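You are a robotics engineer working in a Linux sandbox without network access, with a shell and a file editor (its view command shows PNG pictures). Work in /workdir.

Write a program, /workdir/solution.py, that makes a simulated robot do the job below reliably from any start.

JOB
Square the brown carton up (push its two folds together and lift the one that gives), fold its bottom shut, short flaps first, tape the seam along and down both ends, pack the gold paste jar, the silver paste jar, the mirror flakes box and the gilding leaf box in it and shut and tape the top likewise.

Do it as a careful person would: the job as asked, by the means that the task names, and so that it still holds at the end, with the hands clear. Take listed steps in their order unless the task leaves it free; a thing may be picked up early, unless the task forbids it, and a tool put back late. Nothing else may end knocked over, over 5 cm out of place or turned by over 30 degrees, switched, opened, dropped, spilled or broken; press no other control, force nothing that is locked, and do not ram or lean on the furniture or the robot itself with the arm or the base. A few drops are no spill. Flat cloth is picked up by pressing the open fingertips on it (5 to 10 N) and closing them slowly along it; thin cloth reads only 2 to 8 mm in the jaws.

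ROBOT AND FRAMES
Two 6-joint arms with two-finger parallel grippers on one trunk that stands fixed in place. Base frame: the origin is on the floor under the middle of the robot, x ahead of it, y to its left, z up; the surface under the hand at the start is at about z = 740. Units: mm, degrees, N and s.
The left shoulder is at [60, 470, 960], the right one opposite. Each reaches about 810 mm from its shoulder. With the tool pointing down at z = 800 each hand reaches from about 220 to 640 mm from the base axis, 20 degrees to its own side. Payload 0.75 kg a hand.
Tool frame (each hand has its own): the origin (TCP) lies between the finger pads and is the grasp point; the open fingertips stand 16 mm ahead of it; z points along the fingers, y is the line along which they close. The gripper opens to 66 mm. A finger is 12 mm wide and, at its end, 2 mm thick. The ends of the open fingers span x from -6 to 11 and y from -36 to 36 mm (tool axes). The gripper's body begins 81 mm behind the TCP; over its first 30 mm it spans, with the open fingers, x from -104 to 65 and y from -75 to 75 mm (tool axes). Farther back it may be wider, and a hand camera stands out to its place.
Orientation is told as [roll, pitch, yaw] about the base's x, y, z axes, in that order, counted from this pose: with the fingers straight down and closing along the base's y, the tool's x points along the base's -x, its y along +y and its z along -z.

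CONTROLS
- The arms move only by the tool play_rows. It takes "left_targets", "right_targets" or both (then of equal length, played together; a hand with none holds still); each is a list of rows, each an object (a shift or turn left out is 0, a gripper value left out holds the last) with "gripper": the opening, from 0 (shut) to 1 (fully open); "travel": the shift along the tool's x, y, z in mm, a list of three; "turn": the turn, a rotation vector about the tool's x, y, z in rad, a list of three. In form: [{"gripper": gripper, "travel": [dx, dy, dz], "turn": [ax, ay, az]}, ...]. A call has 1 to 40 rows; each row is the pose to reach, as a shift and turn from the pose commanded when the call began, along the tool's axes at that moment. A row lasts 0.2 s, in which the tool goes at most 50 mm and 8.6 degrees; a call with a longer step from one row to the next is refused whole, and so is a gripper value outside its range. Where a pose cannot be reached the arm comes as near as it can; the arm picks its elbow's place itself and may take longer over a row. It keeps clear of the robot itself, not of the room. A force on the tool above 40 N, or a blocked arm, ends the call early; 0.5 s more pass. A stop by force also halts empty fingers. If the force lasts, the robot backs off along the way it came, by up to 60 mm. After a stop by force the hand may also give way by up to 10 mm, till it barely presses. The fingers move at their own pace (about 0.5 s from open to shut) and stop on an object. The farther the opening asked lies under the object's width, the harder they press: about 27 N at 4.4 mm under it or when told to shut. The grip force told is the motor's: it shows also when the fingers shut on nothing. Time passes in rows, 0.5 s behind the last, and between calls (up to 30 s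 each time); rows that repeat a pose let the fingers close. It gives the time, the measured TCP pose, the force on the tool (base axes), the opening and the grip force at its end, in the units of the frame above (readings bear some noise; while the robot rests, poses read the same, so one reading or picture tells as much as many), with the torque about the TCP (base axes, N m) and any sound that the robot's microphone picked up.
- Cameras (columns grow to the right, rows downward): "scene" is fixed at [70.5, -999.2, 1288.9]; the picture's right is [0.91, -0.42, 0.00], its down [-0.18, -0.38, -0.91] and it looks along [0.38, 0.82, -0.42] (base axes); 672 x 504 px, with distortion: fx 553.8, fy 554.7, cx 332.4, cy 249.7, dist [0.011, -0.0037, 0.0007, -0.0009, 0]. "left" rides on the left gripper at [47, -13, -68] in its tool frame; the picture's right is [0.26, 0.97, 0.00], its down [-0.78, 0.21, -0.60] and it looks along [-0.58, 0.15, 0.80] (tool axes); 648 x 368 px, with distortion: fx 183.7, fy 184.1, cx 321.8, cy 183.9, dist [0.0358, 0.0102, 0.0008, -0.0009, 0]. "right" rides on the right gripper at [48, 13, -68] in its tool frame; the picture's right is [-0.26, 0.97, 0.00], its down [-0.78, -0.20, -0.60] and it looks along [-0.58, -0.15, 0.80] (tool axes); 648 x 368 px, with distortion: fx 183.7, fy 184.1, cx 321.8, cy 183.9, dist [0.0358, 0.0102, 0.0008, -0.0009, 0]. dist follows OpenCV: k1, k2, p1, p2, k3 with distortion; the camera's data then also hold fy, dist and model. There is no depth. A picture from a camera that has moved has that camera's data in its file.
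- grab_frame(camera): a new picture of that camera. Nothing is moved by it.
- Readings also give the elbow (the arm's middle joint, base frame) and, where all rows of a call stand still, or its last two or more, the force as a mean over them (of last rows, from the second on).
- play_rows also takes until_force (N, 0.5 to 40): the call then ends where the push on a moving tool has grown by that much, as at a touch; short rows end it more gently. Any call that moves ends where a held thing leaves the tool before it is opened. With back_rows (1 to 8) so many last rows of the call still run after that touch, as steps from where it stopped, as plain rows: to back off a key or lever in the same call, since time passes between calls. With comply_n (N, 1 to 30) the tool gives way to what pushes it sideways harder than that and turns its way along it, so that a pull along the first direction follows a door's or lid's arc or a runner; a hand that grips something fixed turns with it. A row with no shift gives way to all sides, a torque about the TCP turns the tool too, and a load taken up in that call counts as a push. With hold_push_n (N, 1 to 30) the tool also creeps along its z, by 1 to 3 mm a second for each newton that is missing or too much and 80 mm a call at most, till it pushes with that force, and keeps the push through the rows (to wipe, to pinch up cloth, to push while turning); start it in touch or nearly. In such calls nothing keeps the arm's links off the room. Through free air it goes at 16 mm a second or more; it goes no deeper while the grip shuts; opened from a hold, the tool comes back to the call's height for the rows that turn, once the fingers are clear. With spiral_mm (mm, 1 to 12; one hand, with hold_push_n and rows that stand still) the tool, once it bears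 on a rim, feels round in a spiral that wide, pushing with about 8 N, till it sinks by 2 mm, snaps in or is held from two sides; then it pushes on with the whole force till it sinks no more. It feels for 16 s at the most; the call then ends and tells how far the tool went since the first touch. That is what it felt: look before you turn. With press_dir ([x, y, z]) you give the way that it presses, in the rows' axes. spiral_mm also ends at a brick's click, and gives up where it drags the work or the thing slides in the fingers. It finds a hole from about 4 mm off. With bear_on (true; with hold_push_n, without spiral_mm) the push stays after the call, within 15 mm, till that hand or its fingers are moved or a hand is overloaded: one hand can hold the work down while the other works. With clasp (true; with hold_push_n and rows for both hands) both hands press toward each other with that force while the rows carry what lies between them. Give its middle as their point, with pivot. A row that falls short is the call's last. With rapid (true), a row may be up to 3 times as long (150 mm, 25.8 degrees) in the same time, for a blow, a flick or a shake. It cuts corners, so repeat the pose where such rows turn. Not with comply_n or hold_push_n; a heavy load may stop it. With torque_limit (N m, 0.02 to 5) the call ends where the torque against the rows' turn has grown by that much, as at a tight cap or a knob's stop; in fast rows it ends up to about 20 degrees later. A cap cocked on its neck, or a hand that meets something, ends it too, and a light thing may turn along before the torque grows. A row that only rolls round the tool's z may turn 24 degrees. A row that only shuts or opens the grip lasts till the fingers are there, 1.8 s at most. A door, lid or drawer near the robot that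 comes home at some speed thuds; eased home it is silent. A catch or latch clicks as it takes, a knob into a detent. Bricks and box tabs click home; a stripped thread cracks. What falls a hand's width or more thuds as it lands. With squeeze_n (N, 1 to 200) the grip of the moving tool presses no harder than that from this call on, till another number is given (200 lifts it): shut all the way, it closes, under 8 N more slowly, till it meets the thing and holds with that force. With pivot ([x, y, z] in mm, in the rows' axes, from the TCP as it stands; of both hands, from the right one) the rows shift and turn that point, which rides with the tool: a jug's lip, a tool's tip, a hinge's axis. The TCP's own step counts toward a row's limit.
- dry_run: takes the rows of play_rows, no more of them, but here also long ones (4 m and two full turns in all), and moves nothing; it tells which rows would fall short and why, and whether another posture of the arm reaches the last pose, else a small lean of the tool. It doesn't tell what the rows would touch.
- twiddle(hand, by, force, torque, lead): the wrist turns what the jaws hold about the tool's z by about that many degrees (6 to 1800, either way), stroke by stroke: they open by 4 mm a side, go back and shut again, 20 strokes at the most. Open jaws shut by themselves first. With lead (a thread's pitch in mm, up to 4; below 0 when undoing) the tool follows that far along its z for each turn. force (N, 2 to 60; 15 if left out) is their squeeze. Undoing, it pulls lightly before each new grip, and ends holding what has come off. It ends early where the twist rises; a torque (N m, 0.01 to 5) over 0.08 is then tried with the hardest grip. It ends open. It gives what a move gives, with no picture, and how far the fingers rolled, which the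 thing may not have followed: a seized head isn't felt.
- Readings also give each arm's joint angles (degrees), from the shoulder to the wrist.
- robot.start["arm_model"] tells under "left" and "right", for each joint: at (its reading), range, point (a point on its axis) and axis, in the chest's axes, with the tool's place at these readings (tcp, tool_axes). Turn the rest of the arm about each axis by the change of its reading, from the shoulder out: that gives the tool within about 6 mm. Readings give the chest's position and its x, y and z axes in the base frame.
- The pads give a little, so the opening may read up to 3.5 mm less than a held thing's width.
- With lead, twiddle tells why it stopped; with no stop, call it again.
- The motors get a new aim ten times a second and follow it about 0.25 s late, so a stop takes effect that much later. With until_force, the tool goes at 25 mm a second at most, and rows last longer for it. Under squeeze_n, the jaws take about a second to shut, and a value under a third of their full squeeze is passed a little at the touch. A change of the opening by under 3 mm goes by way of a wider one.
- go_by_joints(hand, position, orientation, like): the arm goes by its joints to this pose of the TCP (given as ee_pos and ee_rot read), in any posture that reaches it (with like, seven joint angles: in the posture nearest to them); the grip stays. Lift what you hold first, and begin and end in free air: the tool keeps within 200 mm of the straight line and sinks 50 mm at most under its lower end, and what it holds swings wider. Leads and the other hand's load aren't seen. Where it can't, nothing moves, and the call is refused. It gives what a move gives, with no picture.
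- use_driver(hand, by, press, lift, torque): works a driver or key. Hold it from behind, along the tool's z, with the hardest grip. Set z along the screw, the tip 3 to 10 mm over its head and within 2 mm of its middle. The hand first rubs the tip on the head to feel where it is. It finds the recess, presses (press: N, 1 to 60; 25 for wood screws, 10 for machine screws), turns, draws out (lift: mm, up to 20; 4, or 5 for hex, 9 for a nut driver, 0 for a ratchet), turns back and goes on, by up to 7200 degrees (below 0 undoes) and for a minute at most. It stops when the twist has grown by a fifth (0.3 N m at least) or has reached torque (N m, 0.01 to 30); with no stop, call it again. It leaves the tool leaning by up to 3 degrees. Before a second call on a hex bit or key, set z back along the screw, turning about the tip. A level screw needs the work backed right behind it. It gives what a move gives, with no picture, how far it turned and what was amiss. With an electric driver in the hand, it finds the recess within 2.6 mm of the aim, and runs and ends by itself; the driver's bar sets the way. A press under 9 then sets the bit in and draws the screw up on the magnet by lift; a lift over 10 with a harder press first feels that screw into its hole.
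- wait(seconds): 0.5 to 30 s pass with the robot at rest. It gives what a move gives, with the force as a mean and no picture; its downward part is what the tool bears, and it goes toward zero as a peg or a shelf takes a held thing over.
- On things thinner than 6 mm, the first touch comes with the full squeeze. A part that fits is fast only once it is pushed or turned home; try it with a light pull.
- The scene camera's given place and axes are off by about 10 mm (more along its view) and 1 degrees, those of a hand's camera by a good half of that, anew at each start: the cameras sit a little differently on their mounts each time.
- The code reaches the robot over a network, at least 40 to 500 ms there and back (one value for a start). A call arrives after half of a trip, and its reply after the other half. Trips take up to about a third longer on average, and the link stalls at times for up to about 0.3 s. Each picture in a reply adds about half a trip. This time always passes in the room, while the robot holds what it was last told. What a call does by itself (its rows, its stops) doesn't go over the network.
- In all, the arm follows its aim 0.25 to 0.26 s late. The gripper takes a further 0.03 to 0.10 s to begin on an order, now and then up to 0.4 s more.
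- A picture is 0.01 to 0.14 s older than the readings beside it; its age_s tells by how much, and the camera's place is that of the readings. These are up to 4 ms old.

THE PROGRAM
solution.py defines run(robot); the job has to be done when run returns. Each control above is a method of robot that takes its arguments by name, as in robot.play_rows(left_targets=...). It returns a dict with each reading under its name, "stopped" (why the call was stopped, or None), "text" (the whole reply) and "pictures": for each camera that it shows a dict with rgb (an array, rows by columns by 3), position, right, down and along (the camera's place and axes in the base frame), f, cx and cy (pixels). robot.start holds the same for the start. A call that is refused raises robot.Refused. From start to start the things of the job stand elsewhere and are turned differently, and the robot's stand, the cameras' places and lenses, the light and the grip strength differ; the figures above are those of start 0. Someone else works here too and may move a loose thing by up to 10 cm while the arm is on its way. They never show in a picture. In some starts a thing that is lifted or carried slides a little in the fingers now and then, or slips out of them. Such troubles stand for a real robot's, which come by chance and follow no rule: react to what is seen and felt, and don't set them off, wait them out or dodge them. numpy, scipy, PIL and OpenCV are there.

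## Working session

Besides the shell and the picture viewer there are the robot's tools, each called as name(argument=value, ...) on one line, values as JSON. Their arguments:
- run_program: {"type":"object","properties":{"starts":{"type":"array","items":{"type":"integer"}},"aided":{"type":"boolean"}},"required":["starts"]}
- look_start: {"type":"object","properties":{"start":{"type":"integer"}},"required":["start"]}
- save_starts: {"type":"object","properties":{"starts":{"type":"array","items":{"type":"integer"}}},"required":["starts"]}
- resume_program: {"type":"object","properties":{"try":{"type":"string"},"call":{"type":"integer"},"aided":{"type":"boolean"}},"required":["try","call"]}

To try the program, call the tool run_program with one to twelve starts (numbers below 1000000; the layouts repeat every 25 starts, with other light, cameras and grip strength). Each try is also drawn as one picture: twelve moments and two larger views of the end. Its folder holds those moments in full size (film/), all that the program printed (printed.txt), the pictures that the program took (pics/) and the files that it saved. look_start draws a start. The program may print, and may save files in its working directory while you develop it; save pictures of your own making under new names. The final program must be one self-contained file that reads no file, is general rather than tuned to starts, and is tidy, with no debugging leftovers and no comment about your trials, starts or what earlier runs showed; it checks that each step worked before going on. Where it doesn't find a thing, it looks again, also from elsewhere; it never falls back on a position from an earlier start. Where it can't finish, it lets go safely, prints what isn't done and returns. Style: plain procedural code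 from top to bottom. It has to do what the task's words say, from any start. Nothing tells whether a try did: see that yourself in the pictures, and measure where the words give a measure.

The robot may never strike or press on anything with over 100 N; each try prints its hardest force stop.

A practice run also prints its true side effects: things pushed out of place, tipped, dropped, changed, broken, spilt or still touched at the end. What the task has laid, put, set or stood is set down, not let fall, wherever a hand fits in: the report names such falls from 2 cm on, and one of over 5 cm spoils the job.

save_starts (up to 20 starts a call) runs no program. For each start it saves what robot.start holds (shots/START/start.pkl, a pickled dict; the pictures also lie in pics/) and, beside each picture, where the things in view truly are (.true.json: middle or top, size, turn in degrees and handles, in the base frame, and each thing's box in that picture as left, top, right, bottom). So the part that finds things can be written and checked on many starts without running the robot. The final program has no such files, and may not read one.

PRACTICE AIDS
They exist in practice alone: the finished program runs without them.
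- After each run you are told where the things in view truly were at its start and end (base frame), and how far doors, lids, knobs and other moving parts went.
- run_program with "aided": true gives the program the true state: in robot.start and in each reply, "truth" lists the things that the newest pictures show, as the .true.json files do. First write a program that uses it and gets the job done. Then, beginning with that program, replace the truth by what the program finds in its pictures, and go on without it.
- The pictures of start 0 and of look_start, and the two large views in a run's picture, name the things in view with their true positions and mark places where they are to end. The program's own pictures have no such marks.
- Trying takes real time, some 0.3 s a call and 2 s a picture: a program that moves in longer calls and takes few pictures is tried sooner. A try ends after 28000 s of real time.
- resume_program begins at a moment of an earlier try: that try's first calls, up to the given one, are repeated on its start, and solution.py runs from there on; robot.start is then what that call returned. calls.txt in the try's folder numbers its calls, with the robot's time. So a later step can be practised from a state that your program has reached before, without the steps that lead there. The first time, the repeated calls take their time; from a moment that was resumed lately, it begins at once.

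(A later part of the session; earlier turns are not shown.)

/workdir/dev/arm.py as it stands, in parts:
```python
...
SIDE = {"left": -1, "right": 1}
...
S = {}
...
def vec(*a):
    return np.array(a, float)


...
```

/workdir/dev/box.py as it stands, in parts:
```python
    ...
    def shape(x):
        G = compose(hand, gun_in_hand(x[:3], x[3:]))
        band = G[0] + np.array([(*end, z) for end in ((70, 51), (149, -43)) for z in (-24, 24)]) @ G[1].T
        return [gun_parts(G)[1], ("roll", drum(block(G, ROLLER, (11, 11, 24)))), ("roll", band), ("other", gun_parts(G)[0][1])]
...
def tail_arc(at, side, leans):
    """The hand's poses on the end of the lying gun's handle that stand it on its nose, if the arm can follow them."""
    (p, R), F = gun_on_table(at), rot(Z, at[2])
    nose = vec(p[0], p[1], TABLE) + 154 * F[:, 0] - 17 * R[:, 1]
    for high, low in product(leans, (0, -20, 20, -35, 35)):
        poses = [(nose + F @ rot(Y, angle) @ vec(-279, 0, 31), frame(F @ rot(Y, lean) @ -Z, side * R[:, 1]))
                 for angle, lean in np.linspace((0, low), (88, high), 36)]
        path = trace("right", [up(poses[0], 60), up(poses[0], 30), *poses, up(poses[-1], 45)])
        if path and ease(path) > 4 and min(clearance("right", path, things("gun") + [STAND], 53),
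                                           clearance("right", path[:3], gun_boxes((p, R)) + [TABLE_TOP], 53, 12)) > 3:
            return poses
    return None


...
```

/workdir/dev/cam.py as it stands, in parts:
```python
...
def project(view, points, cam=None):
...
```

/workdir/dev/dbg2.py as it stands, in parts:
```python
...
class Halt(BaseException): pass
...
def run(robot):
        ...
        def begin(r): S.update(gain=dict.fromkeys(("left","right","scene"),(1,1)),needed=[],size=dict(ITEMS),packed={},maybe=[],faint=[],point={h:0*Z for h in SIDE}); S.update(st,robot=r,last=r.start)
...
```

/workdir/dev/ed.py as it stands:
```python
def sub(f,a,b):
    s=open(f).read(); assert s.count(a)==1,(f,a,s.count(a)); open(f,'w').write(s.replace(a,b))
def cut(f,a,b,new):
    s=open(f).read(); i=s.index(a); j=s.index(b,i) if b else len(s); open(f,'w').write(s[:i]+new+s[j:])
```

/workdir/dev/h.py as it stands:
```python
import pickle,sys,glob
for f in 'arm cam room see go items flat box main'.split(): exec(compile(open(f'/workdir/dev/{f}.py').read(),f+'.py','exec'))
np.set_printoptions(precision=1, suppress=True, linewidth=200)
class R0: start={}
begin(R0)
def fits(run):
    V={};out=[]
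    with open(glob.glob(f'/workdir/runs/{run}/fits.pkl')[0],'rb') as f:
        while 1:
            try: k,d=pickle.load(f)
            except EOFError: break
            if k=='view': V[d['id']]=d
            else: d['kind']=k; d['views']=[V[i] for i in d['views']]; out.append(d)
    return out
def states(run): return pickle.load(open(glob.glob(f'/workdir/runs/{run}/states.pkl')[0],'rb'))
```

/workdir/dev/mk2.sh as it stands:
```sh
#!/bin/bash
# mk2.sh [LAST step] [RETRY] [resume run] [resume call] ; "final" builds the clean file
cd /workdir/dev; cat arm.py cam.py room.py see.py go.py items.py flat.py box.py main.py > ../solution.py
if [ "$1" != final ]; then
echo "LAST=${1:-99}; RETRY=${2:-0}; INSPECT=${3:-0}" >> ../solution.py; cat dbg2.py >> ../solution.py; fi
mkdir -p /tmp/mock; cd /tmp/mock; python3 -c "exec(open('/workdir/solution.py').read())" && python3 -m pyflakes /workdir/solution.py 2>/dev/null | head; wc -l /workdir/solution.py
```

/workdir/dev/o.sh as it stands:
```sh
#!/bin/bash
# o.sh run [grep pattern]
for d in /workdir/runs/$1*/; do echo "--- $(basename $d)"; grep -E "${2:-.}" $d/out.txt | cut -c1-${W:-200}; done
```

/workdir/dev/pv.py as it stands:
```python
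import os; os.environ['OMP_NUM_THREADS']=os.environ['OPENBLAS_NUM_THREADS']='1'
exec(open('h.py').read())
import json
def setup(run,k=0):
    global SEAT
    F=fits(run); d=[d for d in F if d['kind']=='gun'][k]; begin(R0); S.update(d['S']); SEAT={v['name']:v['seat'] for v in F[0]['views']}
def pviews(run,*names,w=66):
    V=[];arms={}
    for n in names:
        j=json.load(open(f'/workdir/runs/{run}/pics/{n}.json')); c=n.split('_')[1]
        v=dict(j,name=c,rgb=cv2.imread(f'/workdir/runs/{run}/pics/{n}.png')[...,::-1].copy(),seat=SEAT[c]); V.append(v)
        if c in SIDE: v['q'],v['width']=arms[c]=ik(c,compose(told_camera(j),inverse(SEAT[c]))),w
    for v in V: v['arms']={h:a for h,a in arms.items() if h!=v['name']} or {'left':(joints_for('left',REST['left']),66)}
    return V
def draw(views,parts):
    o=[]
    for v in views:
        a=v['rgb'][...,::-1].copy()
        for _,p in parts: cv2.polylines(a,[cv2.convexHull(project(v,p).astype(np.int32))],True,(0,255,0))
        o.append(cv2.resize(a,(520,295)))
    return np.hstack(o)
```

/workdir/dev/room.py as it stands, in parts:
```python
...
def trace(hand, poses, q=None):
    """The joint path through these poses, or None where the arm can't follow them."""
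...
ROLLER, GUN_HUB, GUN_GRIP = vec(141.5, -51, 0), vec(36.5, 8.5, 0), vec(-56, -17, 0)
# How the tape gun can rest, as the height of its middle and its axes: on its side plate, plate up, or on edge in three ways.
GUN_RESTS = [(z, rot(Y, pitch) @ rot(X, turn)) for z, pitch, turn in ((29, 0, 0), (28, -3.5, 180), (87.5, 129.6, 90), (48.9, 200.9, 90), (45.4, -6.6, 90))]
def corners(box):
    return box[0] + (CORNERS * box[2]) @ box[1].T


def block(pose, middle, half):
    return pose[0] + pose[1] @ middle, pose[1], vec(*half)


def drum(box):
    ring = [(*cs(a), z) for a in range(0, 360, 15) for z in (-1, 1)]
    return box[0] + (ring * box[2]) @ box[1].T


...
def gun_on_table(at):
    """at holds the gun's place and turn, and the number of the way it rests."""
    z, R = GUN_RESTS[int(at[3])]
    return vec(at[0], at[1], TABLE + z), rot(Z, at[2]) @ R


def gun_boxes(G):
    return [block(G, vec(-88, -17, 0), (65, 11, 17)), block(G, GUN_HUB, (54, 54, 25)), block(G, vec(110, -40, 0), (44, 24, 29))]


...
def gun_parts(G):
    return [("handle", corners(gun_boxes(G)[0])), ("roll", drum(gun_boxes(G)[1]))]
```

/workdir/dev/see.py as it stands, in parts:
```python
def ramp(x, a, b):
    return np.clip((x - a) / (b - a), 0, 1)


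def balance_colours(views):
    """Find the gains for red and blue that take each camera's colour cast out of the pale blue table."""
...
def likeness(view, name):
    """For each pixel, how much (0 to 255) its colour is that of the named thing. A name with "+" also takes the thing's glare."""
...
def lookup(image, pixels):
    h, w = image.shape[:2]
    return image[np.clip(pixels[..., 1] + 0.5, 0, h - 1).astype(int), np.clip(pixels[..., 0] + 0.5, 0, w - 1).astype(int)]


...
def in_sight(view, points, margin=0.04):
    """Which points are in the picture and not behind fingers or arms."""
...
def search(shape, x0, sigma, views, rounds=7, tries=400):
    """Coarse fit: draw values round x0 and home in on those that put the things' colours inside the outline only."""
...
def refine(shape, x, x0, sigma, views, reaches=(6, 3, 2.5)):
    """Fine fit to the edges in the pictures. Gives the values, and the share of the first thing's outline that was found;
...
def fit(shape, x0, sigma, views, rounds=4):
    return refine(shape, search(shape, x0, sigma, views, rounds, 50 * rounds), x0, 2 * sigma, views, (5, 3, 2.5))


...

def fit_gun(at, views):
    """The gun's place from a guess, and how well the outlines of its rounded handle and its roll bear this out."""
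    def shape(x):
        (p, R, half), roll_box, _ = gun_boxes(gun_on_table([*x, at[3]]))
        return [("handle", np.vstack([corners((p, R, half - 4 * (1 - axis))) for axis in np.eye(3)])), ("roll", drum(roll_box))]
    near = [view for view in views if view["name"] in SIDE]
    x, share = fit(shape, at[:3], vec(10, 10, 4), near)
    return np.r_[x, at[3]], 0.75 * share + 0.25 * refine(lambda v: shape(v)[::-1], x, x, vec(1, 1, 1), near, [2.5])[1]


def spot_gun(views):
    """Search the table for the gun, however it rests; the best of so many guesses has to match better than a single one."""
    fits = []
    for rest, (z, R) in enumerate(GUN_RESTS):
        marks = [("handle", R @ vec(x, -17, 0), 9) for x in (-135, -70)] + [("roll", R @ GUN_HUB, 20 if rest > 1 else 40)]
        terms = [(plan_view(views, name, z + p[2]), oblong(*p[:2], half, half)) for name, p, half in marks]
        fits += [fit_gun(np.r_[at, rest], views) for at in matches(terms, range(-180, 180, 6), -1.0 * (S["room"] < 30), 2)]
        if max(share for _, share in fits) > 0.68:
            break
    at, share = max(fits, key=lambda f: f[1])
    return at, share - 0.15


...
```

```bash
cd /workdir/dev; ./o.sh 077 'TROUBLE|STOPPED|thud|MISSING|JOINTS' | grep -v crease_short | uniq | cut -c1-230; echo; sed -n '/tape the bottom/,$p' ../runs/077_start438/out.txt | grep -v ' gun \[.*sh0\.[0-2]' | cut -c1-170 | head -70
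```

```text
--- 077_start418
  #339 MISSING >turn_over:2016 ['mirror flakes box']
--- 077_start425
--- 077_start426
--- 077_start428
--- 077_start429
--- 077_start431
#510 STOPPED tape>put_gun_back:1880 stopped in row 1 (right hand): the held thing left the tool; the commanded pose is now the measured one
#510 JOINTS tape>put_gun_back:1880 right [-53 9 145 78 36 44] [-54 15 145 88 35 32]
#511 JOINTS tape>put_gun_back:1880 right [-53 9 145 78 36 44] [-54 15 145 88 35 32]
TROUBLE Trouble('stopped in row 1 (right hand): the held thing left the tool; the commanded pose is now the measured one') [('tape_seam', 1999), ('put_gun_back', 1880), ('move', 272), ('play', 253)]
--- 077_start432
--- 077_start433
--- 077_start434
--- 077_start438
#242 STOPPED tape>put_gun_back:1879 stopped in row 9 (right hand): the held thing left the tool; the commanded pose is now the measured one
#242 heard tape>put_gun_back:1879 thud
#242 JOINTS tape>put_gun_back:1879 right [7 -22 132 54 44 -55] [-19 7 151 124 22 30]
#243 JOINTS tape>put_gun_back:1879 right [7 -22 132 54 44 -55] [-19 7 151 124 22 30]
TROUBLE Trouble('stopped in row 9 (right hand): the held thing left the tool; the commanded pose is now the measured one') [('tape_seam', 1999), ('put_gun_back', 1879), ('travel', 950), ('play', 253)]
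#300 STOPPED tape>take>put_gun_back:1874 stopped in row 29 (right hand): the held thing left the tool; the commanded pose is now the measured one
#300 JOINTS tape>take>put_gun_back:1874 right [-11 -4 134 7 40 -27] [-11 15 137 -1 28 -21]
#301 JOINTS tape>take>put_gun_back:1874 right [-11 -4 134 7 40 -27] [-11 15 137 -1 28 -21]
TROUBLE Trouble('stopped in row 29 (right hand): the held thing left the tool; the commanded pose is now the measured one') [('tape_seam', 2005), ('take_gun', 1854), ('<genexpr>', 1854), ('reach_for_g
TROUBLE Trouble('the fingers met something on their way to the tape gun') [('tape_seam', 2005), ('take_gun', 1854), ('<genexpr>', 1854), ('reach_for_gun', 1848)]

== #171 295s tape the bottom C[391 -29 -13 90 116 0] B:90,92,52,52 T:,-0,1,0 
  #173 gun [448 -479 11 0] moved[-4 -3 1 0] sh0.64 err[-3.7 -5.   0.6]
  #175 gun [448 -479 11 0] moved[0 0 0 0] sh0.51 err[-3.6 -5.   0.7]
  #185 slid fit [8 2 -3 4 12 -1] 0.48
  #185 slid [3 0 -32]  gun[2 1 0][-1 2 1] roller[303 -410 -121]
  #190 fit tape>lay_tape:1954 w1 [392 -29 -12 91 88 87 51 51] sh0.61 err[ 0.6 -0.   0.3  0.6] B:90,92,52,52 T:0,-0,1,0
  #198 slid fit [4 0 -5 0 1 -5] 0.81
  #198 slid [0 0 -7]  gun[6 1 -4][0 2 -1] roller[91 -21 36]
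  #222 fit tape>lay_tape:1969 w1 [390 -30 -12 91 90 90 90 90] sh0.85 err[-1.2 -0.5  0.6  0.8] B:92,92,90,90 T:,,0,0
#236 heard tape>lay_tape:1982 snap
#242 STOPPED tape>put_gun_back:1879 stopped in row 9 (right hand): the held thing left the tool; the commanded pose is now the measured one
#242 heard tape>put_gun_back:1879 thud
#242 JOINTS tape>put_gun_back:1879 right [7 -22 132 54 44 -55] [-19 7 151 124 22 30]
#243 JOINTS tape>put_gun_back:1879 right [7 -22 132 54 44 -55] [-19 7 151 124 22 30]
TROUBLE Trouble('stopped in row 9 (right hand): the held thing left the tool; the commanded pose is now the measured one') [('tape_seam', 1999), ('put_gun_back', 1879), (
  #253 gun [494 -432 166 1] moved[-16 -7 4 0] sh0.40 err[-1.3 -0.4 -2.1]
  #253 gun [506 -454 164 4] moved[-4 1 -4 0] sh0.31 err[ 10.8 -22.5  -4.1]
  #258 gun [494 -432 168 1] moved[-11 3 0 0] sh0.50 err[-1.4  0.3 -0.3]
  #263 gun [494 -432 168 1] moved[-11 -7 6 0] sh0.48 err[ -9505.1 -10430.6  -9830.9]
  #263 gun [724 -504 -7 1] moved[29 -4 -1 0] sh0.35 err[ -9275.1 -10503.1 -10006.2]
  #263 gun [498 -426 -22 3] moved[3 24 -10 0] sh0.35 err[ -9501.5 -10424.6 -10020.9]
  #263 gun [658 -479 -13 4] moved[-27 11 -1 0] sh0.31 err[ -9340.9 -10478.1 -10011.7]
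  #267 gun [700 -457 -13 0] moved[10 18 -1 0] sh0.32 err[ 204.5  -25.6 -181.5]
  #267 gun [474 -450 172 0] moved[-16 15 4 0] sh0.38 err[-21.3 -18.1   3.6]
  #267 gun [496 -432 167 1] moved[-9 -7 5 0] sh0.51 err[ 0.9 -0.4 -1.3]
  #267 gun [697 -491 -4 1] moved[2 9 2 0] sh0.30 err[ 201.4  -59.1 -172.5]
  #267 gun [661 -492 -10 4] moved[-24 -2 2 0] sh0.31 err[ 165.7  -59.7 -178.9]
  #271 fit >find_carton:1080 w1 [390 -29 -12 90 90 90 84 84] sh0.96 err[-1.1  0.3  0.1 -0.3] B:91,92,90,90 T:0,-0,0,1
== #271 515s tape the bottom C[391 -30 -13 90 116 0] B:91,92,90,90 T:0,-0,0,1 
  #275 fit tape>find_carton:1080 w1 [390 -30 -12 90 90 90 85 84] sh0.96 err[-0.8  0.1  0.2 -0.2] B:91,92,90,90 T:,-0,0,1
  #279 gun [712 -475 -11 0] moved[12 0 1 0] sh0.35 err[ 216.5  -43.3 -179.7]
  #279 gun [477 -462 168 0] moved[-18 18 -6 0] sh0.41 err[-18.8 -30.   -0.4]
  #279 gun [708 -514 -13 1] moved[8 -14 -7 0] sh0.32 err[ 212.5  -82.5 -181.5]
  #279 gun [508 -438 170 1] moved[3 -3 2 0] sh0.39 err[12.1 -5.9  1.6]
  #283 gun [495 -432 168 1] moved[-2 0 1 0] sh0.45 err[-0.9 -0.5 -0.2]
  #283 gun [495 -432 168 1] moved[-5 3 0 0] sh0.38 err[-0.9 -0.6 -0.4]
  #287 gun [494 -433 168 1] moved[-2 -1 1 0] sh0.38 err[ -9505.1 -10432.2  -9831.1]
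  #287 gun [494 -433 168 1] moved[-11 -8 6 0] sh0.38 err[ -9504.8 -10432.   -9831.3]
  #292 gun [496 -432 167 1] moved[-1 0 0 0] sh0.47 err[ 0.3 -0.2 -1.5]
  #292 gun [473 -449 171 0] moved[-17 16 3 0] sh0.31 err[-22.3 -17.1   2.9]
  #292 gun [496 -432 167 1] moved[-9 -7 5 0] sh0.52 err[ 0.3 -0.1 -1.5]
  #292 gun [498 -413 -27 3] moved[-7 2 3 0] sh0.35 err[   2.8   19.2 -195.2]
  #292 gun [659 -489 -11 4] moved[-26 1 1 0] sh0.30 err[ 163.7  -56.8 -179.1]
#300 STOPPED tape>take>put_gun_back:1874 stopped in row 29 (right hand): the held thing left the tool; the commanded pose is now the measured one
#300 JOINTS tape>take>put_gun_back:1874 right [-11 -4 134 7 40 -27] [-11 15 137 -1 28 -21]
#301 JOINTS tape>take>put_gun_back:1874 right [-11 -4 134 7 40 -27] [-11 15 137 -1 28 -21]
TROUBLE Trouble('stopped in row 29 (right hand): the held thing left the tool; the commanded pose is now the measured one') [('tape_seam', 2005), ('take_gun', 1854), ('<g
  #311 gun [291 -545 -199 0] moved[-19 -5 -30 0] sh0.67 err[-176.9   25.  -179.8]
  #315 fit >find_carton:1080 w1 [390 -29 -12 90 90 90 86 85] sh0.96 err[-0.9  0.2  0.2 -0.1] B:91,92,90,90 T:,-0,0,1
== #315 635s tape the bottom C[391 -30 -13 90 116 0] B:91,92,90,90 T:,-0,0,1 
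  #319 fit tape>find_carton:1080 w1 [390 -29 -12 90 90 90 84 85] sh0.96 err[-0.9  0.4  0.2 -0.1] B:91,92,90,90 T:,-0,0,1
  #321 gun [291 -543 -199 0] moved[0 2 0 0] sh0.68 err[-176.8   27.  -179.7]
  #323 gun [291 -543 -199 0] moved[0 0 0 0] sh0.63 err[-176.7   27.2 -179.7]
TROUBLE Trouble('the fingers met something on their way to the tape gun') [('tape_seam', 2005), ('take_gun', 1854), ('<genexpr>', 1854), ('reach_for_gun', 1848)]
  #332 fit >find_carton:1080 w1 [390 -30 -13 90 90 90 86 85] sh0.95 err[-0.7  0.2  0.   0. ] B:91,92,90,90 T:,-0,0,1
== #332 657s tape the bottom C[391 -30 -13 90 116 0] B:91,92,90,90 T:,-0,0,1 
  #336 fit tape>find_carton:1080 w1 [390 -29 -12 90 90 90 85 85] sh0.94 err[-0.8  0.3  0.1 -0. ] B:91,92,90,90 T:,-0,0,1
  #338 gun [302 -546 -199 0] moved[11 -3 0 0] sh0.66 err[-177.4   26.6 -179.4]
  #340 gun [302 -546 -199 0] moved[0 0 0 0] sh0.68 err[-177.6   26.8 -179.4]
  #342 gun [302 -546 -199 0] moved[0 0 0 0] sh0.65 err[-177.5   27.2 -179.5]
TROUBLE Trouble('the fingers met something on their way to the tape gun') [('tape_seam', 2005), ('take_gun', 1854), ('<genexpr>', 1854), ('reach_for_gun', 1848)]
  #351 fit >find_carton:1080 w1 [390 -29 -12 90 90 90 84 85] sh0.95 err[-0.8  0.3  0.  -0.2] B:91,92,90,90 T:,-0,0,1
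== #351 682s tape the bottom C[391 -30 -13 90 116 0] B:91,92,90,90 T:,-0,0,1 
  #355 fit tape>find_carton:1080 w1 [390 -29 -12 90 90 90 84 85] sh0.96 err[-0.8  0.2  0.1 -0.1] B:91,92,90,90 T:,-0,0,1
  #357 gun [312 -550 -199 0] moved[10 -4 0 0] sh0.66 err[-177.7   25.4 -180.1]
  #359 gun [312 -549 -199 0] moved[0 0 0 0] sh0.66 err[-177.5   25.6 -180.2]
  #361 gun [312 -549 -199 0] moved[0 0 0 0] sh0.65 err[-177.2   25.6 -180.1]
TROUBLE Trouble('the fingers met something on their way to the tape gun') [('tape_seam', 2005), ('take_gun', 1854), ('<genexpr>', 1854), ('reach_for_gun', 1848)]
  #370 fit >find_carton:1080 w1 [390 -29 -12 90 90 90 86 85] sh0.95 err[-0.8  0.3  0.1 -0.3] B:91,92,90,90 T:,-0,0,1
== #370 705s tape the bottom C[391 -30 -13 90 116 0] B:91,92,90,90 T:,-0,0,1 
```

View /workdir/runs/077_start438/film.png

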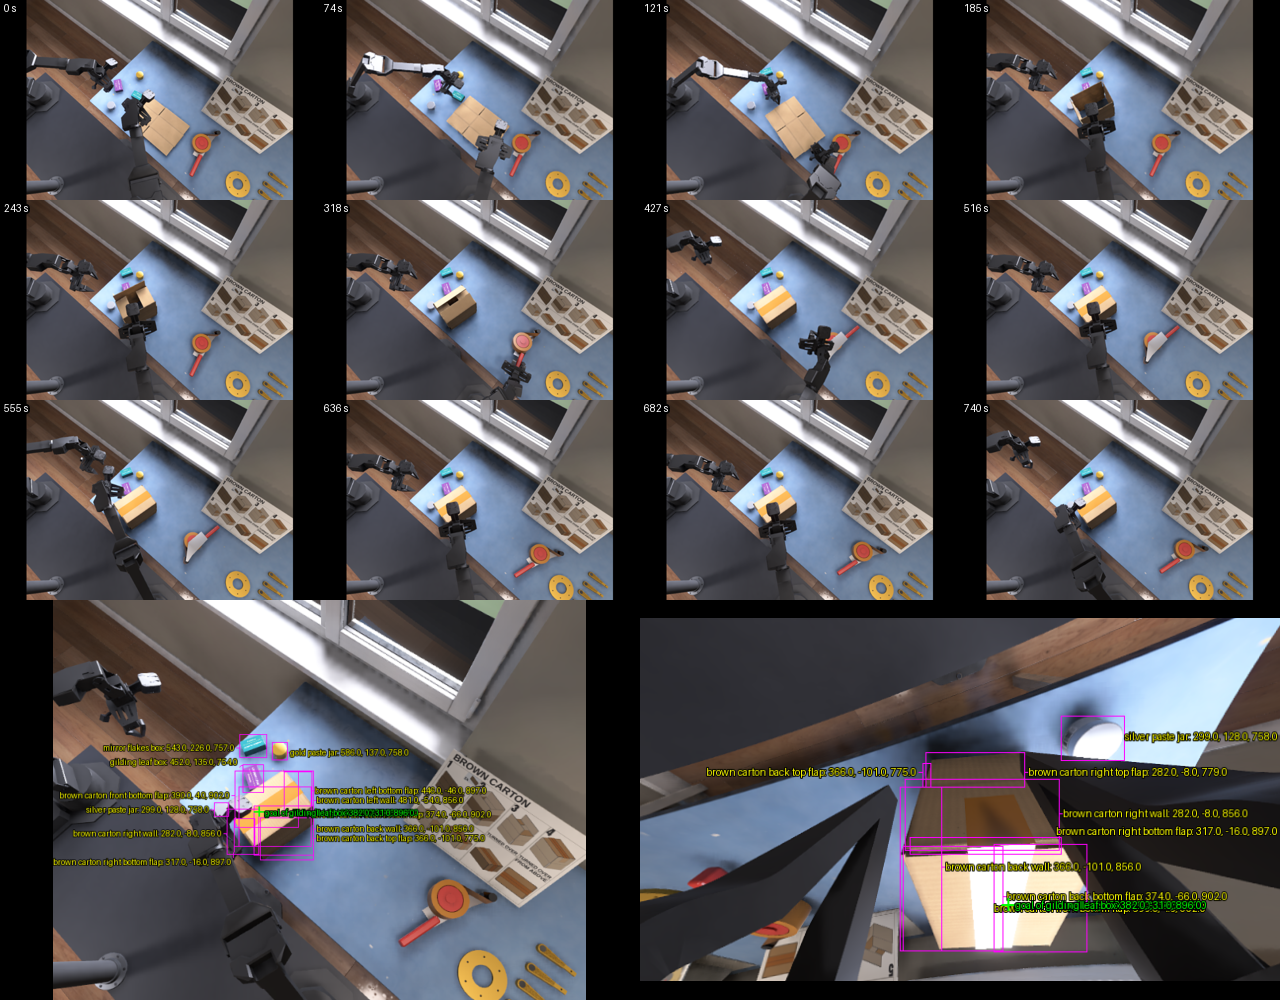

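```bash
cd /workdir/dev; grep -E '^#(23[5-9]|24[0-9]|29[3-9]|30[0-9]|31[01]|32[4-6]) ' ../runs/077_start438/trace.txt | sed -E 's/C\[[^]]*\] B:[^ ]* T:[^ ]*//' | cut -c1-170; echo; grep -E '^#(50[5-9]|51[0-9]) ' ../runs/077_start431/trace.txt | sed -E 's/C\[[^]]*\] B:[^ ]* T:[^ ]*//' | cut -c1-170; tail -8 ../runs/077_start431/out.txt | cut -c1-200
```

```text
#235 410s tape>lay_tape:1982 R[155 29 1045]e[0 0 -2]F[-4 3 -9]w22.9 q102  gun[8 -2 -2][4 -2 -7] roller[-119 -7 -45]  
#236 411s tape>lay_tape:1982 R[175 25 1060]e[0 0 -1]F[-5 2 -8]w22.9 q101  gun[8 -2 -1][4 -2 -7] roller[-120 -6 -43]  snap
#237 413s tape>lay_tape:1987 L[399 35 919]e[-4 -2 -1]F[0 -1 8]w0.0 q101 R[157 30 1062]e[0 1 -3]F[0 1 -8]w22.5 q99  gun[9 -1 -1][5 -2 -6] roller[-154 -7 -49]  
#238 415s tape>lay_tape:1988 R[249 11 1178]e[-3 0 -2]F[-5 -9 -11]w22.3 q72  gun[9 0 -2][3 -3 -6] roller[-162 -10 51]  
#239 416s tape>lay_tape:1989 L[402 34 960]e[-1 -3 0]F[0 -1 -4]w0.0 q98  gun[8 0 -2][4 -3 -6] roller[-162 -11 52]  
#240 420s tape>lay_tape:1990 L[312 369 1030]e[2 -1 0]F[5 -2 2]w0.0 q113  gun[9 0 -2][1 -2 -6] roller[-161 -11 52]  
#241 425s tape>put_gun_back:1878 R[335 -306 1081]e[0 2 -1]F[6 2 0]w22.3 q126  gun[7 -1 -3][5 -2 -5] roller[18 -301 -45]  
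#242 427s tape>put_gun_back:1879 R[371 -313 1035]e[-10 197 216]F[1 1 -5]w0.0 q132  gun[179 298 -38][-89 27 -93] roller[49 -423 -128]  thud
#243 428s tape>put_gun_back:1879  gun[181 297 -37][-89 27 -93] roller[49 -423 -128]  
#244 429s tape>put_gun_back:1879  gun[181 298 -35][-89 27 -93] roller[49 -423 -128]  
#245 431s >get_clear:2108 R[354 -337 1102]e[1 1 3]F[2 1 -5]w0.0 q125  gun[244 307 -55][-89 20 -89] roller[48 -423 -137]  
#246 434s >get_clear:2108 L[311 371 1100]e[1 1 0]F[-5 1 -4]w0.0 q100  gun[246 307 -54][-89 21 -89] roller[48 -423 -137]  
#247 435s get_>put_gun_back:1888 R[354 -338 1103]e[1 0 5]F[2 1 -1]w52.3 q124   
#248 436s get_>put_gun_back:1889 R[354 -338 1162]e[1 -1 1]F[-4 1 -4]w52.3 q113   
#293 593s tape>take_gun:1854 R[612 -478 832]e[-2 -1 1]F[-12 0 0]w52.9g0 q57   
#294 596s tape>take_gun:1854 R[613 -478 773]e[0 -1 2]F[3 0 3]w52.9g0 q59   
#295 597s tape>take_gun:1854 R[613 -478 771]e[-1 -1 0]F[5 1 7]w22.1g22 q59   
#296 605s tape>take_gun:1854 R[325 -410 1019]e[3 -1 -1]F[8 1 -4]w21.6g21 q100  gun[37 -3 -76][159 4 -77] roller[-82 -420 -144]  
#297 607s tape>take_gun:1854 R[322 -409 1065]e[1 0 0]F[0 0 -9]w21.8g22 q93  gun[37 -2 -76][160 2 -78] roller[-85 -418 -98]  
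#298 611s tape>take>put_gun_back:1871 R[623 -464 1063]e[-1 -2 -2]F[-11 1 -6]w21.8 q82  gun[67 -21 -35][0 -1 -16] roller[297 -267 -104]  
#299 613s tape>take>put_gun_back:1872 R[626 -463 1032]e[3 -1 12]F[2 1 9]w21.8 q88  gun[67 -21 -21][1 -3 -15] roller[292 -273 -136]  
#300 619s tape>take>put_gun_back:1874 R[362 -512 877]e[33 8 106]F[1 0 -5]w0.0 q134  gun[59 64 -102][-74 -20 133] roller[327 -578 -136]  
#301 620s tape>take>put_gun_back:1874  gun[60 64 -102][-75 -20 133] roller[327 -578 -136]  
#302 621s tape>take>put_gun_back:1874  gun[60 64 -102][-75 -20 133] roller[327 -578 -136]  
#303 624s >get_clear:2108 R[357 -514 948]e[2 -1 1]F[1 0 -6]w0.0 q127  gun[32 58 -192][0 -1 0] roller[104 -494 -257]  
#304 626s >get_clear:2108 L[275 34 1082]e[-1 1 1]F[0 0 -4]w65.5 q84  gun[119 62 -143][-75 -20 133] roller[327 -578 -136]  
#305 627s get_>put_gun_back:1888 R[357 -515 949]e[2 -2 2]F[-2 1 -4]w52.5 q127   
#306 628s get_>put_gun_back:1889 R[358 -516 1009]e[2 -3 1]F[0 -1 -5]w52.5 q118   
#308 632s get_>put_>find:1018 L[310 368 1033]e[0 -2 3]F[5 -3 1]w65.5 q113 R[312 -371 1033]e[2 -1 3]F[-5 -2 -3]w65.5 q112   
#324 647s tape>take_gun:1854 R[361 -549 790]e[-1 0 1]F[-7 1 4]w52.5g0 q98   
#325 648s tape>take_gun:1854 R[373 -552 782]e[11 -3 17]F[-14 3 27]w52.5g0 q97   
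#326 650s >get_clear:2108 L[294 139 1149]e[0 -1 0]F[0 0 -4]w65.5 q90   

#505 870s tape>lay_tape:1988 R[228 17 1106]e[0 2 -2]F[-3 -8 -8]w22.2 q87  gun[3 2 -3][4 -1 -6] roller[-160 0 54]  
#506 871s tape>lay_tape:1989 L[379 38 892]e[1 -1 1]F[1 0 -4]w0.0 q106  gun[3 1 -2][1 -1 -6] roller[-160 -2 54]  
#507 876s tape>lay_tape:1990 L[310 370 1030]e[0 0 0]F[5 -2 1]w0.0 q113  gun[3 2 -3][4 -1 -6] roller[-158 0 55]  
#508 880s tape>put_gun_back:1878 R[335 -307 1081]e[1 1 0]F[6 4 -2]w22.2 q126  gun[3 2 -2][3 -1 -6] roller[39 -294 29]  
#509 888s tape>put_gun_back:1879 R[327 -634 821]e[4 0 2]F[2 -1 2]w0.0 q145  gun[15 -1 -65][0 -8 5] roller[296 -524 -67]  
#510 888s tape>put_gun_back:1880 R[325 -633 820]e[2 1 28]F[-1 -1 0]w0.0 q145  gun[16 -2 -63][-1 -8 6] roller[296 -524 -67]  
#511 889s tape>put_gun_back:1880  gun[16 -2 -63][-1 -8 6] roller[296 -524 -67]  
#512 890s tape>put_gun_back:1880  gun[16 -3 -63][-1 -8 6] roller[296 -524 -67]  
#513 892s >get_clear:2108 R[305 -640 888]e[2 -1 2]F[1 1 -4]w0.0 q143  gun[46 -1 -128][-1 -8 6] roller[296 -524 -67]  
#514 894s >get_clear:2108 L[311 371 1100]e[1 1 0]F[-5 2 -4]w0.0 q100  gun[46 0 -129][-1 -8 6] roller[296 -524 -67]  
#515 896s get_>put_gun_back:1888 R[303 -641 889]e[1 -2 3]F[-1 0 -3]w52.8 q143   
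#516 897s get_>put_gun_back:1889 R[302 -639 947]e[0 0 0]F[0 1 -5]w52.8 q138   
#518 904s >find_carton:1077 L[284 128 1023]e[0 -1 -1]F[-1 1 2]w66.0 q112 R[277 -181 1024]e[1 -1 0]F[-2 -4 -2]w65.8 q120   
#510 JOINTS tape>put_gun_back:1880 right [-53 9 145 78 36 44] [-54 15 145 88 35 32]
#511 JOINTS tape>put_gun_back:1880 right [-53 9 145 78 36 44] [-54 15 145 88 35 32]
TROUBLE Trouble('stopped in row 1 (right hand): the held thing left the tool; the commanded pose is now the measured one') [('tape_seam', 1999), ('put_gun_back', 1880), ('move', 272), ('play', 253)]
  #517 gun [396 -598 18 0] moved[27 9 6 0] sh0.80 err[-0.5 -1.1  0.4]
  #521 fit >find_carton:1080 w1 [365 -28 -12 90 90 90 84 83] sh0.97 err[-0.4  0.6  0.1 -0.1] B:,,,90 T:90,90,90,90
== #521 904s tape the top C[366 -28 -12 90 47 0] B:,,,90 T:90,90,90,90 
  #525 fit tape>find_carton:1080 w1 [365 -28 -12 89 90 90 84 83] sh0.96 err[-0.3  0.5  0.1 -0.2] B:,,,90 T:90,90,90,90
END C[366 -28 -12 90 47 0] B:,,,90 T:90,90,90,90 gol[73 -41 -68]t0 real 1545 calls 531 sim 923.7
```

```bash
cd /workdir/dev; cat > t37.py <<'EOF'
exec(open('pv.py').read())
F=fits('077_start438'); G=[d for d in F if d['kind']=='gun']
d=[d for d in G if d['n']==258][0]; begin(R0); S.update(d['S'])
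at=vec(494,-432,168,1); p,R=gun_on_table(at)
xs,ys=np.meshgrid(np.arange(-170,180,.6),np.arange(-90,90,.6))
o=[]
for v in d['views']:
    if v['name']!='right': continue
    P=p+np.stack([xs,ys,0*xs-29],-1)@R.T
    a=cv2.remap(v['rgb'][...,::-1].copy(),project(v,P).astype(np.float32),None,cv2.INTER_LINEAR)
    for x in range(-150,180,50): a[:,int((x+170)/.6)]=(0,255,0) if x else (255,0,0)
    for y in range(-50,90,50): a[int((y+90)/.6)]=(0,255,0) if y else (255,0,0)
    o.append(a)
d2=[d for d in G if d['n']==311][0]
rows=[np.hstack(o[:2])]
b=draw([v for v in d['views'] if v['name']=='right'][:1],gun_parts((p,R))); S.update(d2['S']); c=draw(d2['views'],gun_parts(gun_on_table(d2['r'][0])))
rows.append(cv2.resize(np.hstack([b,c]),(rows[0].shape[1],330)))
cv2.imwrite('../v/a.png',np.vstack(rows))
EOF
python3 t37.py
```

```text
(no output)
```

View /workdir/v/a.png

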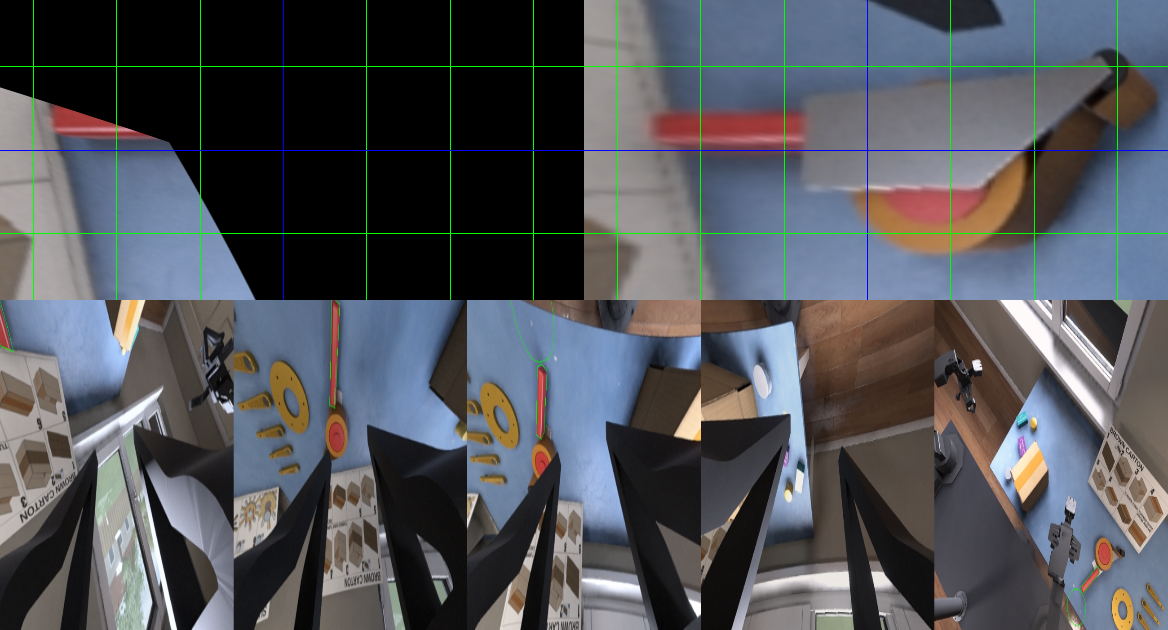

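```bash
cd /workdir/runs; grep -H 'left the tool' 0[4-7]*/out.txt | grep STOPPED | grep -v crease | cut -c1-130 | sed 's/out.txt://; s/the held thing.*//' ; echo; python3 - <<'EOF'
import re,glob,numpy as np
rows=[]
for f in sorted(glob.glob('/workdir/runs/06[0-9]*/trace.txt')+glob.glob('/workdir/runs/07[0-47]*/trace.txt')):
    L=[l for l in open(f) if l.startswith('#')]; g=0
    for i,l in enumerate(L):
        m=re.search(r'w2\d\.\dg(\d+)',l)
        if m: g=int(m[1])
        if 'put_gun_back' in l and 'lay_tape' in L[i-1] and i+2<len(L):
            s=[re.search(r'w([\d.]+).*gun\[([^\]]*)\]\[([^\]]*)\]',x) for x in L[i:i+2]]
            if all(s): rows.append((g,f[14:26],*[f"w{x[1]} [{x[2]}][{x[3]}]" for x in s]))
rows.sort(); print(len(rows))
for r in rows[:22]+[r for r in rows[22:] if 'w0.0' in r[3]]: print(*r)
EOF
```

```text
045_start51/#74 STOPPED slide_flat:1210>put_aside:1074>take_item:1030 stopped in row 4 (right hand): 
047_start51/#106 STOPPED slide_flat:1233>put_aside:1098 stopped in row 2 (left hand): 
047_start51/#593 STOPPED tape_seam:1529 stopped in row 8 (right hand): 
053_start77/#656 STOPPED get_>put_gun_back:1576 stopped in row 1 (right hand): 
055_start106/#206 STOPPED tape>lay_tape:1689 stopped in row 8 (right hand): 
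055_start106/#401 STOPPED >get_clear:1842 stopped in row 1 (right hand): 
057_start140/#347 STOPPED pack>take_item:1081 stopped in row 4 (left hand): 
057_start142/#368 STOPPED >pack:1829 stopped in row 9 (left hand): 
061_start188/#470 STOPPED tape>lay_tape:1759 stopped in row 10 (right hand): 
061_start197/#422 STOPPED pack>take_item:1090 stopped in row 4 (left hand): 
064_start215/#283 STOPPED >pack:1953 stopped in row 9 (left hand): 
064_start219/#333 STOPPED >pack:1953 stopped in row 1 (left hand): 
064_start223/#202 STOPPED tape>lay_tape:1832 stopped in row 9 (right hand): 
066_start303/#293 STOPPED get_>put_gun_back:1768 stopped in row 11 (right hand): 
067_start303/#301 STOPPED  stopped in row 1 (right hand): 
069_start303/#319 STOPPED pack>take_item:1151 stopped in row 4 (left hand): 
070_start311/#278 STOPPED >pack:1966 stopped in row 8 (left hand): 
074_start412/#347 STOPPED >pack:1966 stopped in row 10 (left hand): 
076_start412/#348 STOPPED  stopped in row 32 (right hand): 
077_start431/#510 STOPPED tape>put_gun_back:1880 stopped in row 1 (right hand): 
077_start438/#242 STOPPED tape>put_gun_back:1879 stopped in row 9 (right hand): 
077_start438/#300 STOPPED tape>take>put_gun_back:1874 stopped in row 29 (right hand): 

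138
19 060_start169 w21.8 [7 -2 0][2 5 -1] w21.8 [7 -1 2][0 4 -1]
19 070_start302 w22.0 [2 -4 2][5 -2 -5] w22.0 [1 1 1][0 2 4]
19 070_start302 w22.0 [3 -3 2][6 -2 -5] w22.0 [2 2 1][-2 2 3]
20 060_start169 w21.8 [9 -3 -2][0 6 1] w21.8 [8 -1 0][0 6 0]
20 061_start184 w20.9 [4 -1 1][6 1 -3] w20.9 [5 0 1][5 0 -3]
20 061_start184 w22.0 [5 -1 -1][1 3 -2] w22.0 [5 1 0][-1 2 -2]
20 069_start321 w21.8 [2 -1 1][6 -3 -5] w21.8 [5 -2 5][-7 0 -5]
20 069_start321 w22.1 [5 0 -2][3 0 -5] w22.0 [7 -1 1][2 3 -6]
21 070_start310 w22.3 [-1 2 -3][3 -2 -6] w22.0 [2 -1 1][0 3 -3]
21 070_start310 w22.3 [1 2 -4][5 -2 -6] w21.8 [4 0 0][1 5 -1]
22 061_start178 w22.0 [2 3 2][1 4 -3] w22.0 [0 1 1][1 4 -4]
22 061_start178 w22.0 [2 4 2][-1 3 -3] w22.0 [0 1 2][-1 4 -3]
22 062_start221 w21.8 [3 0 3][-5 1 -5] w21.8 [3 0 3][-5 1 -6]
22 062_start221 w22.1 [4 1 1][0 2 -6] w22.1 [4 1 1][-1 2 -6]
22 064_start211 w21.8 [6 -1 0][1 5 0] w21.8 [4 2 1][0 5 0]
22 064_start211 w21.8 [6 0 1][1 4 -1] w21.8 [4 2 2][0 4 -1]
22 070_start312 w22.4 [-1 2 -2][4 -2 -5] w21.7 [3 1 1][-1 4 -1]
22 077_start428 w22.3 [4 0 -3][3 -3 -5] w21.8 [6 -1 2][1 4 -4]
22 077_start438 w22.3 [7 -1 -3][5 -2 -5] w0.0 [179 298 -38][-89 27 -93]
23 070_start312 w22.1 [1 3 -3][0 4 -4] w21.7 [4 1 -1][0 5 -1]
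23 077_start428 w22.1 [6 0 -3][3 -2 -6] w21.8 [8 0 2][1 3 -3]
24 064_start219 w21.6 [7 -3 1][2 3 -1] w21.6 [5 -1 1][0 3 -1]
28 077_start431 w22.2 [3 2 -2][3 -1 -6] w0.0 [15 -1 -65][0 -8 5]
```

```bash
cd /workdir/dev && cat > /tmp/e.py <<'EOF'
exec(open('ed.py').read())
cut('see.py','def fit_gun','def spot_gun','''def fit_gun(at, views):
    """The gun's place from a guess, and how well the outlines of its rounded handle and its roll bear this out. The handle
    matches either way round, so no bare table may show where the roll should be."""
    def shape(x):
        G = gun_on_table([*x, at[3]])
        (p, R, half), roll_box, _ = gun_boxes(G)
        plate = [("other", G[0] + GUN_PLATE @ R.T)] * int(at[3] == 1)
        return [("handle", np.vstack([corners((p, R, half - 4 * (1 - axis))) for axis in np.eye(3)])), ("roll", drum(roll_box))] + plate
    near = [view for view in views if view["name"] in SIDE]
    x, share = fit(shape, at[:3], vec(10, 10, 4), near)
    share = 0.75 * share + 0.25 * refine(lambda v: [shape(v)[1], *shape(v)[::2]], x, x, vec(1, 1, 1), near, [2.5])[1]
    points = drum(block(gun_on_table([*x, at[3]]), GUN_HUB, (38, 38, 10)))
    bare = [lookup(likeness(view, "table"), project(view, points))[in_sight(view, points)] / 255 for view in views]
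    return np.r_[x, at[3]], share * ramp(np.concatenate([[1, 1]] + bare).mean(), 0.7, 0.35)


''')
sub('room.py','# How the tape gun can rest','''GUN_PLATE = np.array([(x, y, z) for x, y in ((-38, -32), (145, -58), (150, -48), (70, 22), (-38, 24)) for z in (-29, -27)])
# How the tape gun can rest''')
sub('box.py','vec(-279, 0, 31)','vec(-262, 0, 30)')
EOF
python3 /tmp/e.py; cat > t38.py <<'EOF'
exec(open('pv.py').read())
from multiprocessing import Pool
def job(run):
    F=fits(run); out=[]
    for k,d in enumerate([d for d in F if d['kind']=='gun']):
        if np.linalg.norm(d['r'][0][:2]-d['true'][:2])>12 or d['r'][1]<0.3: continue
        begin(R0); S.update(d['S'])
        if not S['gain']: balance_colours(F[0]['views'])
        a=np.r_[d['args'][0],0][:4]
        if a[3]: continue
        x=np.r_[d['r'][0][:3],0]; points = drum(block(gun_on_table(x), GUN_HUB, (38, 38, 10)))
        bare = np.concatenate([[1,1]]+[lookup(likeness(view, "table"), project(view, points))[in_sight(view, points)] / 255 for view in d['views']])
        out.append([int(run[9:]),k,len(bare),100*bare.mean()])
    return out
runs=[d.split('/')[-2] for d in sorted(glob.glob('/workdir/runs/06[1-9]*/fits.pkl')+glob.glob('/workdir/runs/07[0-47]*/fits.pkl'))]
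a=np.array(sum(Pool(2).imap(job,runs),[])); print(len(runs),len(a)); print(np.percentile(a[:,2:],[0,2,50,90,99,100],0).T); print(a[a[:,3]>25])
F=fits('077_start438'); seen=set()
for d in [d for d in F if d['kind']=='gun']:
    if d['n']<250 or d['n']>325: continue
    begin(R0); S.update(d['S'])
    if d['n'] not in seen: print(d['n'],'local',*fit_gun(d['args'][0],d['views']),'was',round(d['r'][1],2),'spot',*spot_gun(d['views']))
    seen.add(d['n'])
EOF
timeout 570 python3 t38.py
```

```text
66 356
[[ 24.   29.1  43.  426.  534.1 564. ]
 [  0.4   0.4   4.7   6.1  12.9  14.8]]
[]
253 local [ 343.1 -338.4  109.3    0. ] 0.0 was 0.0 spot [ 494.4 -432.2  166.3    1. ] 0.35709677419354835
258 local [ 343.1 -338.4  109.3    0. ] 0.0 was 0.0 spot [ 494.5 -431.7  168.2    1. ] 0.5180555555555555
263 local [ 343.1 -338.4  109.3    0. ] 0.0 was 0.0 spot [ 494.2 -431.7  168.1    1. ] 0.46414392059553344
267 local [ 343.1 -338.4  109.3    0. ] 0.0 was 0.0 spot [ 496.5 -432.3  167.1    1. ] 0.41357758620689655
Traceback (most recent call last):
  File "/workdir/dev/t38.py", line 21, in <module>
    if d['n'] not in seen: print(d['n'],'local',*fit_gun(d['args'][0],d['views']),'was',round(d['r'][1],2),'spot',*spot_gun(d['views']))
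                                                                                                                   ~~~~~~~~^^^^^^^^^^^^
  File "see.py", line 340, in spot_gun
    terms = [(plan_view(views, name, z + p[2]), oblong(*p[:2], half, half)) for name, p, half in marks]
              ~~~~~~~~~^^^^^^^^^^^^^^^^^^^^^^^
  File "see.py", line 221, in plan_view
    return (total / count).astype(np.float32)
           ^^^^^^^^^^^^^^^^^^^^^^
AttributeError: 'float' object has no attribute 'astype'
```

```bash
cd /workdir/dev && cat > t39.py <<'EOF'
exec(open('pv.py').read())
from multiprocessing import Pool
def job(a):
    run,lo,hi=a; F=fits(run); seen=set(); out=[]
    for d in [d for d in F if d['kind']=='gun']:
        if not lo<d['n']<hi or len(d['views'])<2 or d['n'] in seen: continue
        begin(R0); S.update(d['S']); seen.add(d['n']); x,s=spot_gun(d['views'])
        out.append(f"{run} {d['n']} local {fit_gun(d['args'][0],d['views'])[1]:.2f} was {d['r'][1]:.2f} spot {x} {s:.2f} true {d['true']}")
    return '\n'.join(out)
for o in Pool(2).imap(job,[('077_start438',270,325),('076_start412',180,470)]): print(o)
EOF
timeout 570 python3 t39.py
```

```text
077_start438 279 local 0.47 was 0.25 spot [ 503.7 -437.7  170.4    1. ] 0.32 true [ 495.4 -431.8  168.5]
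077_start438 283 local 0.51 was 0.45 spot [ 494.5 -432.4  168.2    1. ] 0.31 true [ 495.4 -431.8  168.5]
077_start438 287 local 0.44 was 0.38 spot [ 494.4 -432.8  167.8    1. ] 0.31 true [9999 9999 9999]
077_start438 292 local 0.57 was 0.47 spot [ 495.8 -432.   167.     1. ] 0.42 true [ 495.4 -431.8  168.5]
077_start438 311 local 0.00 was 0.67 spot [ 468.5 -571.   -19.1    0. ] 0.71 true [ 467.6 -570.1  -19.5]
076_start412 197 local 0.00 was 0.00 spot [ 549.  -410.1   -5.8    3. ] 0.54 true [ 549.1 -409.2  174. ]
076_start412 205 local 0.70 was 0.70 spot [ 548.  -410.1   -5.9    3. ] 0.55 true [ 549.1 -409.2  174. ]
076_start412 213 local 0.24 was 0.24 spot [ 558.4 -330.8  144.2    0. ] 0.61 true [ 559.1 -330.2  144. ]
076_start412 217 local 0.79 was 0.79 spot [ 558.6 -330.6  144.3    0. ] 0.64 true [ 559.1 -330.2  144. ]
076_start412 271 local 0.00 was 0.01 spot [ 413.8 -459.6  168.4    2. ] 0.14 true [ 376.1 -469.2   -2. ]
076_start412 275 local 0.00 was 0.01 spot [ 404.2 -474.1 -128.     2. ] 0.02 true [ 376.1 -469.2   -2. ]
076_start412 279 local 0.01 was 0.03 spot [ 378.8 -450.1 -102.1    2. ] 0.19 true [9999 9999 9999]
076_start412 283 local 0.00 was 0.16 spot [ 375.5 -468.3   -3.5    0. ] 0.40 true [9999 9999 9999]
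076_start412 291 local 0.85 was 0.85 spot [ 375.2 -468.2   -1.3    0. ] 0.70 true [ 376.1 -469.2   -2. ]
076_start412 383 local 0.00 was 0.00 spot [ 575.1 -596.1 -125.4    1. ] 0.58 true [ 578.1 -597.2 -125. ]
076_start412 391 local 0.79 was 0.67 spot [ 575.9 -596.6 -125.9    1. ] 0.64 true [ 578.1 -597.2 -125. ]
076_start412 447 local 0.00 was 0.01 spot [ 399.7 -421.9 -158.1    2. ] 0.01 true [ 360.1 -441.2   13. ]
076_start412 451 local 0.00 was 0.01 spot [ 342.3 -434.8  -81.5    2. ] 0.11 true [ 360.1 -441.2   13. ]
076_start412 455 local 0.00 was 0.00 spot [ 382.  -438.6 -111.2    2. ] 0.19 true [9999 9999 9999]
076_start412 459 local 0.01 was 0.01 spot [ 356.  -375.    77.6    4. ] 0.15 true [9999 9999 9999]
076_start412 463 local 0.03 was 0.04 spot [ 358.6 -440.4   13.3    0. ] 0.73 true [ 360.1 -441.2   13. ]
```

```bash
cd /workdir/dev && sed -i 's/return at, share - 0.15/return at, share - 0.08/' see.py && ./mk2.sh 4 1 0
```

```text
2287 /workdir/solution.py
```

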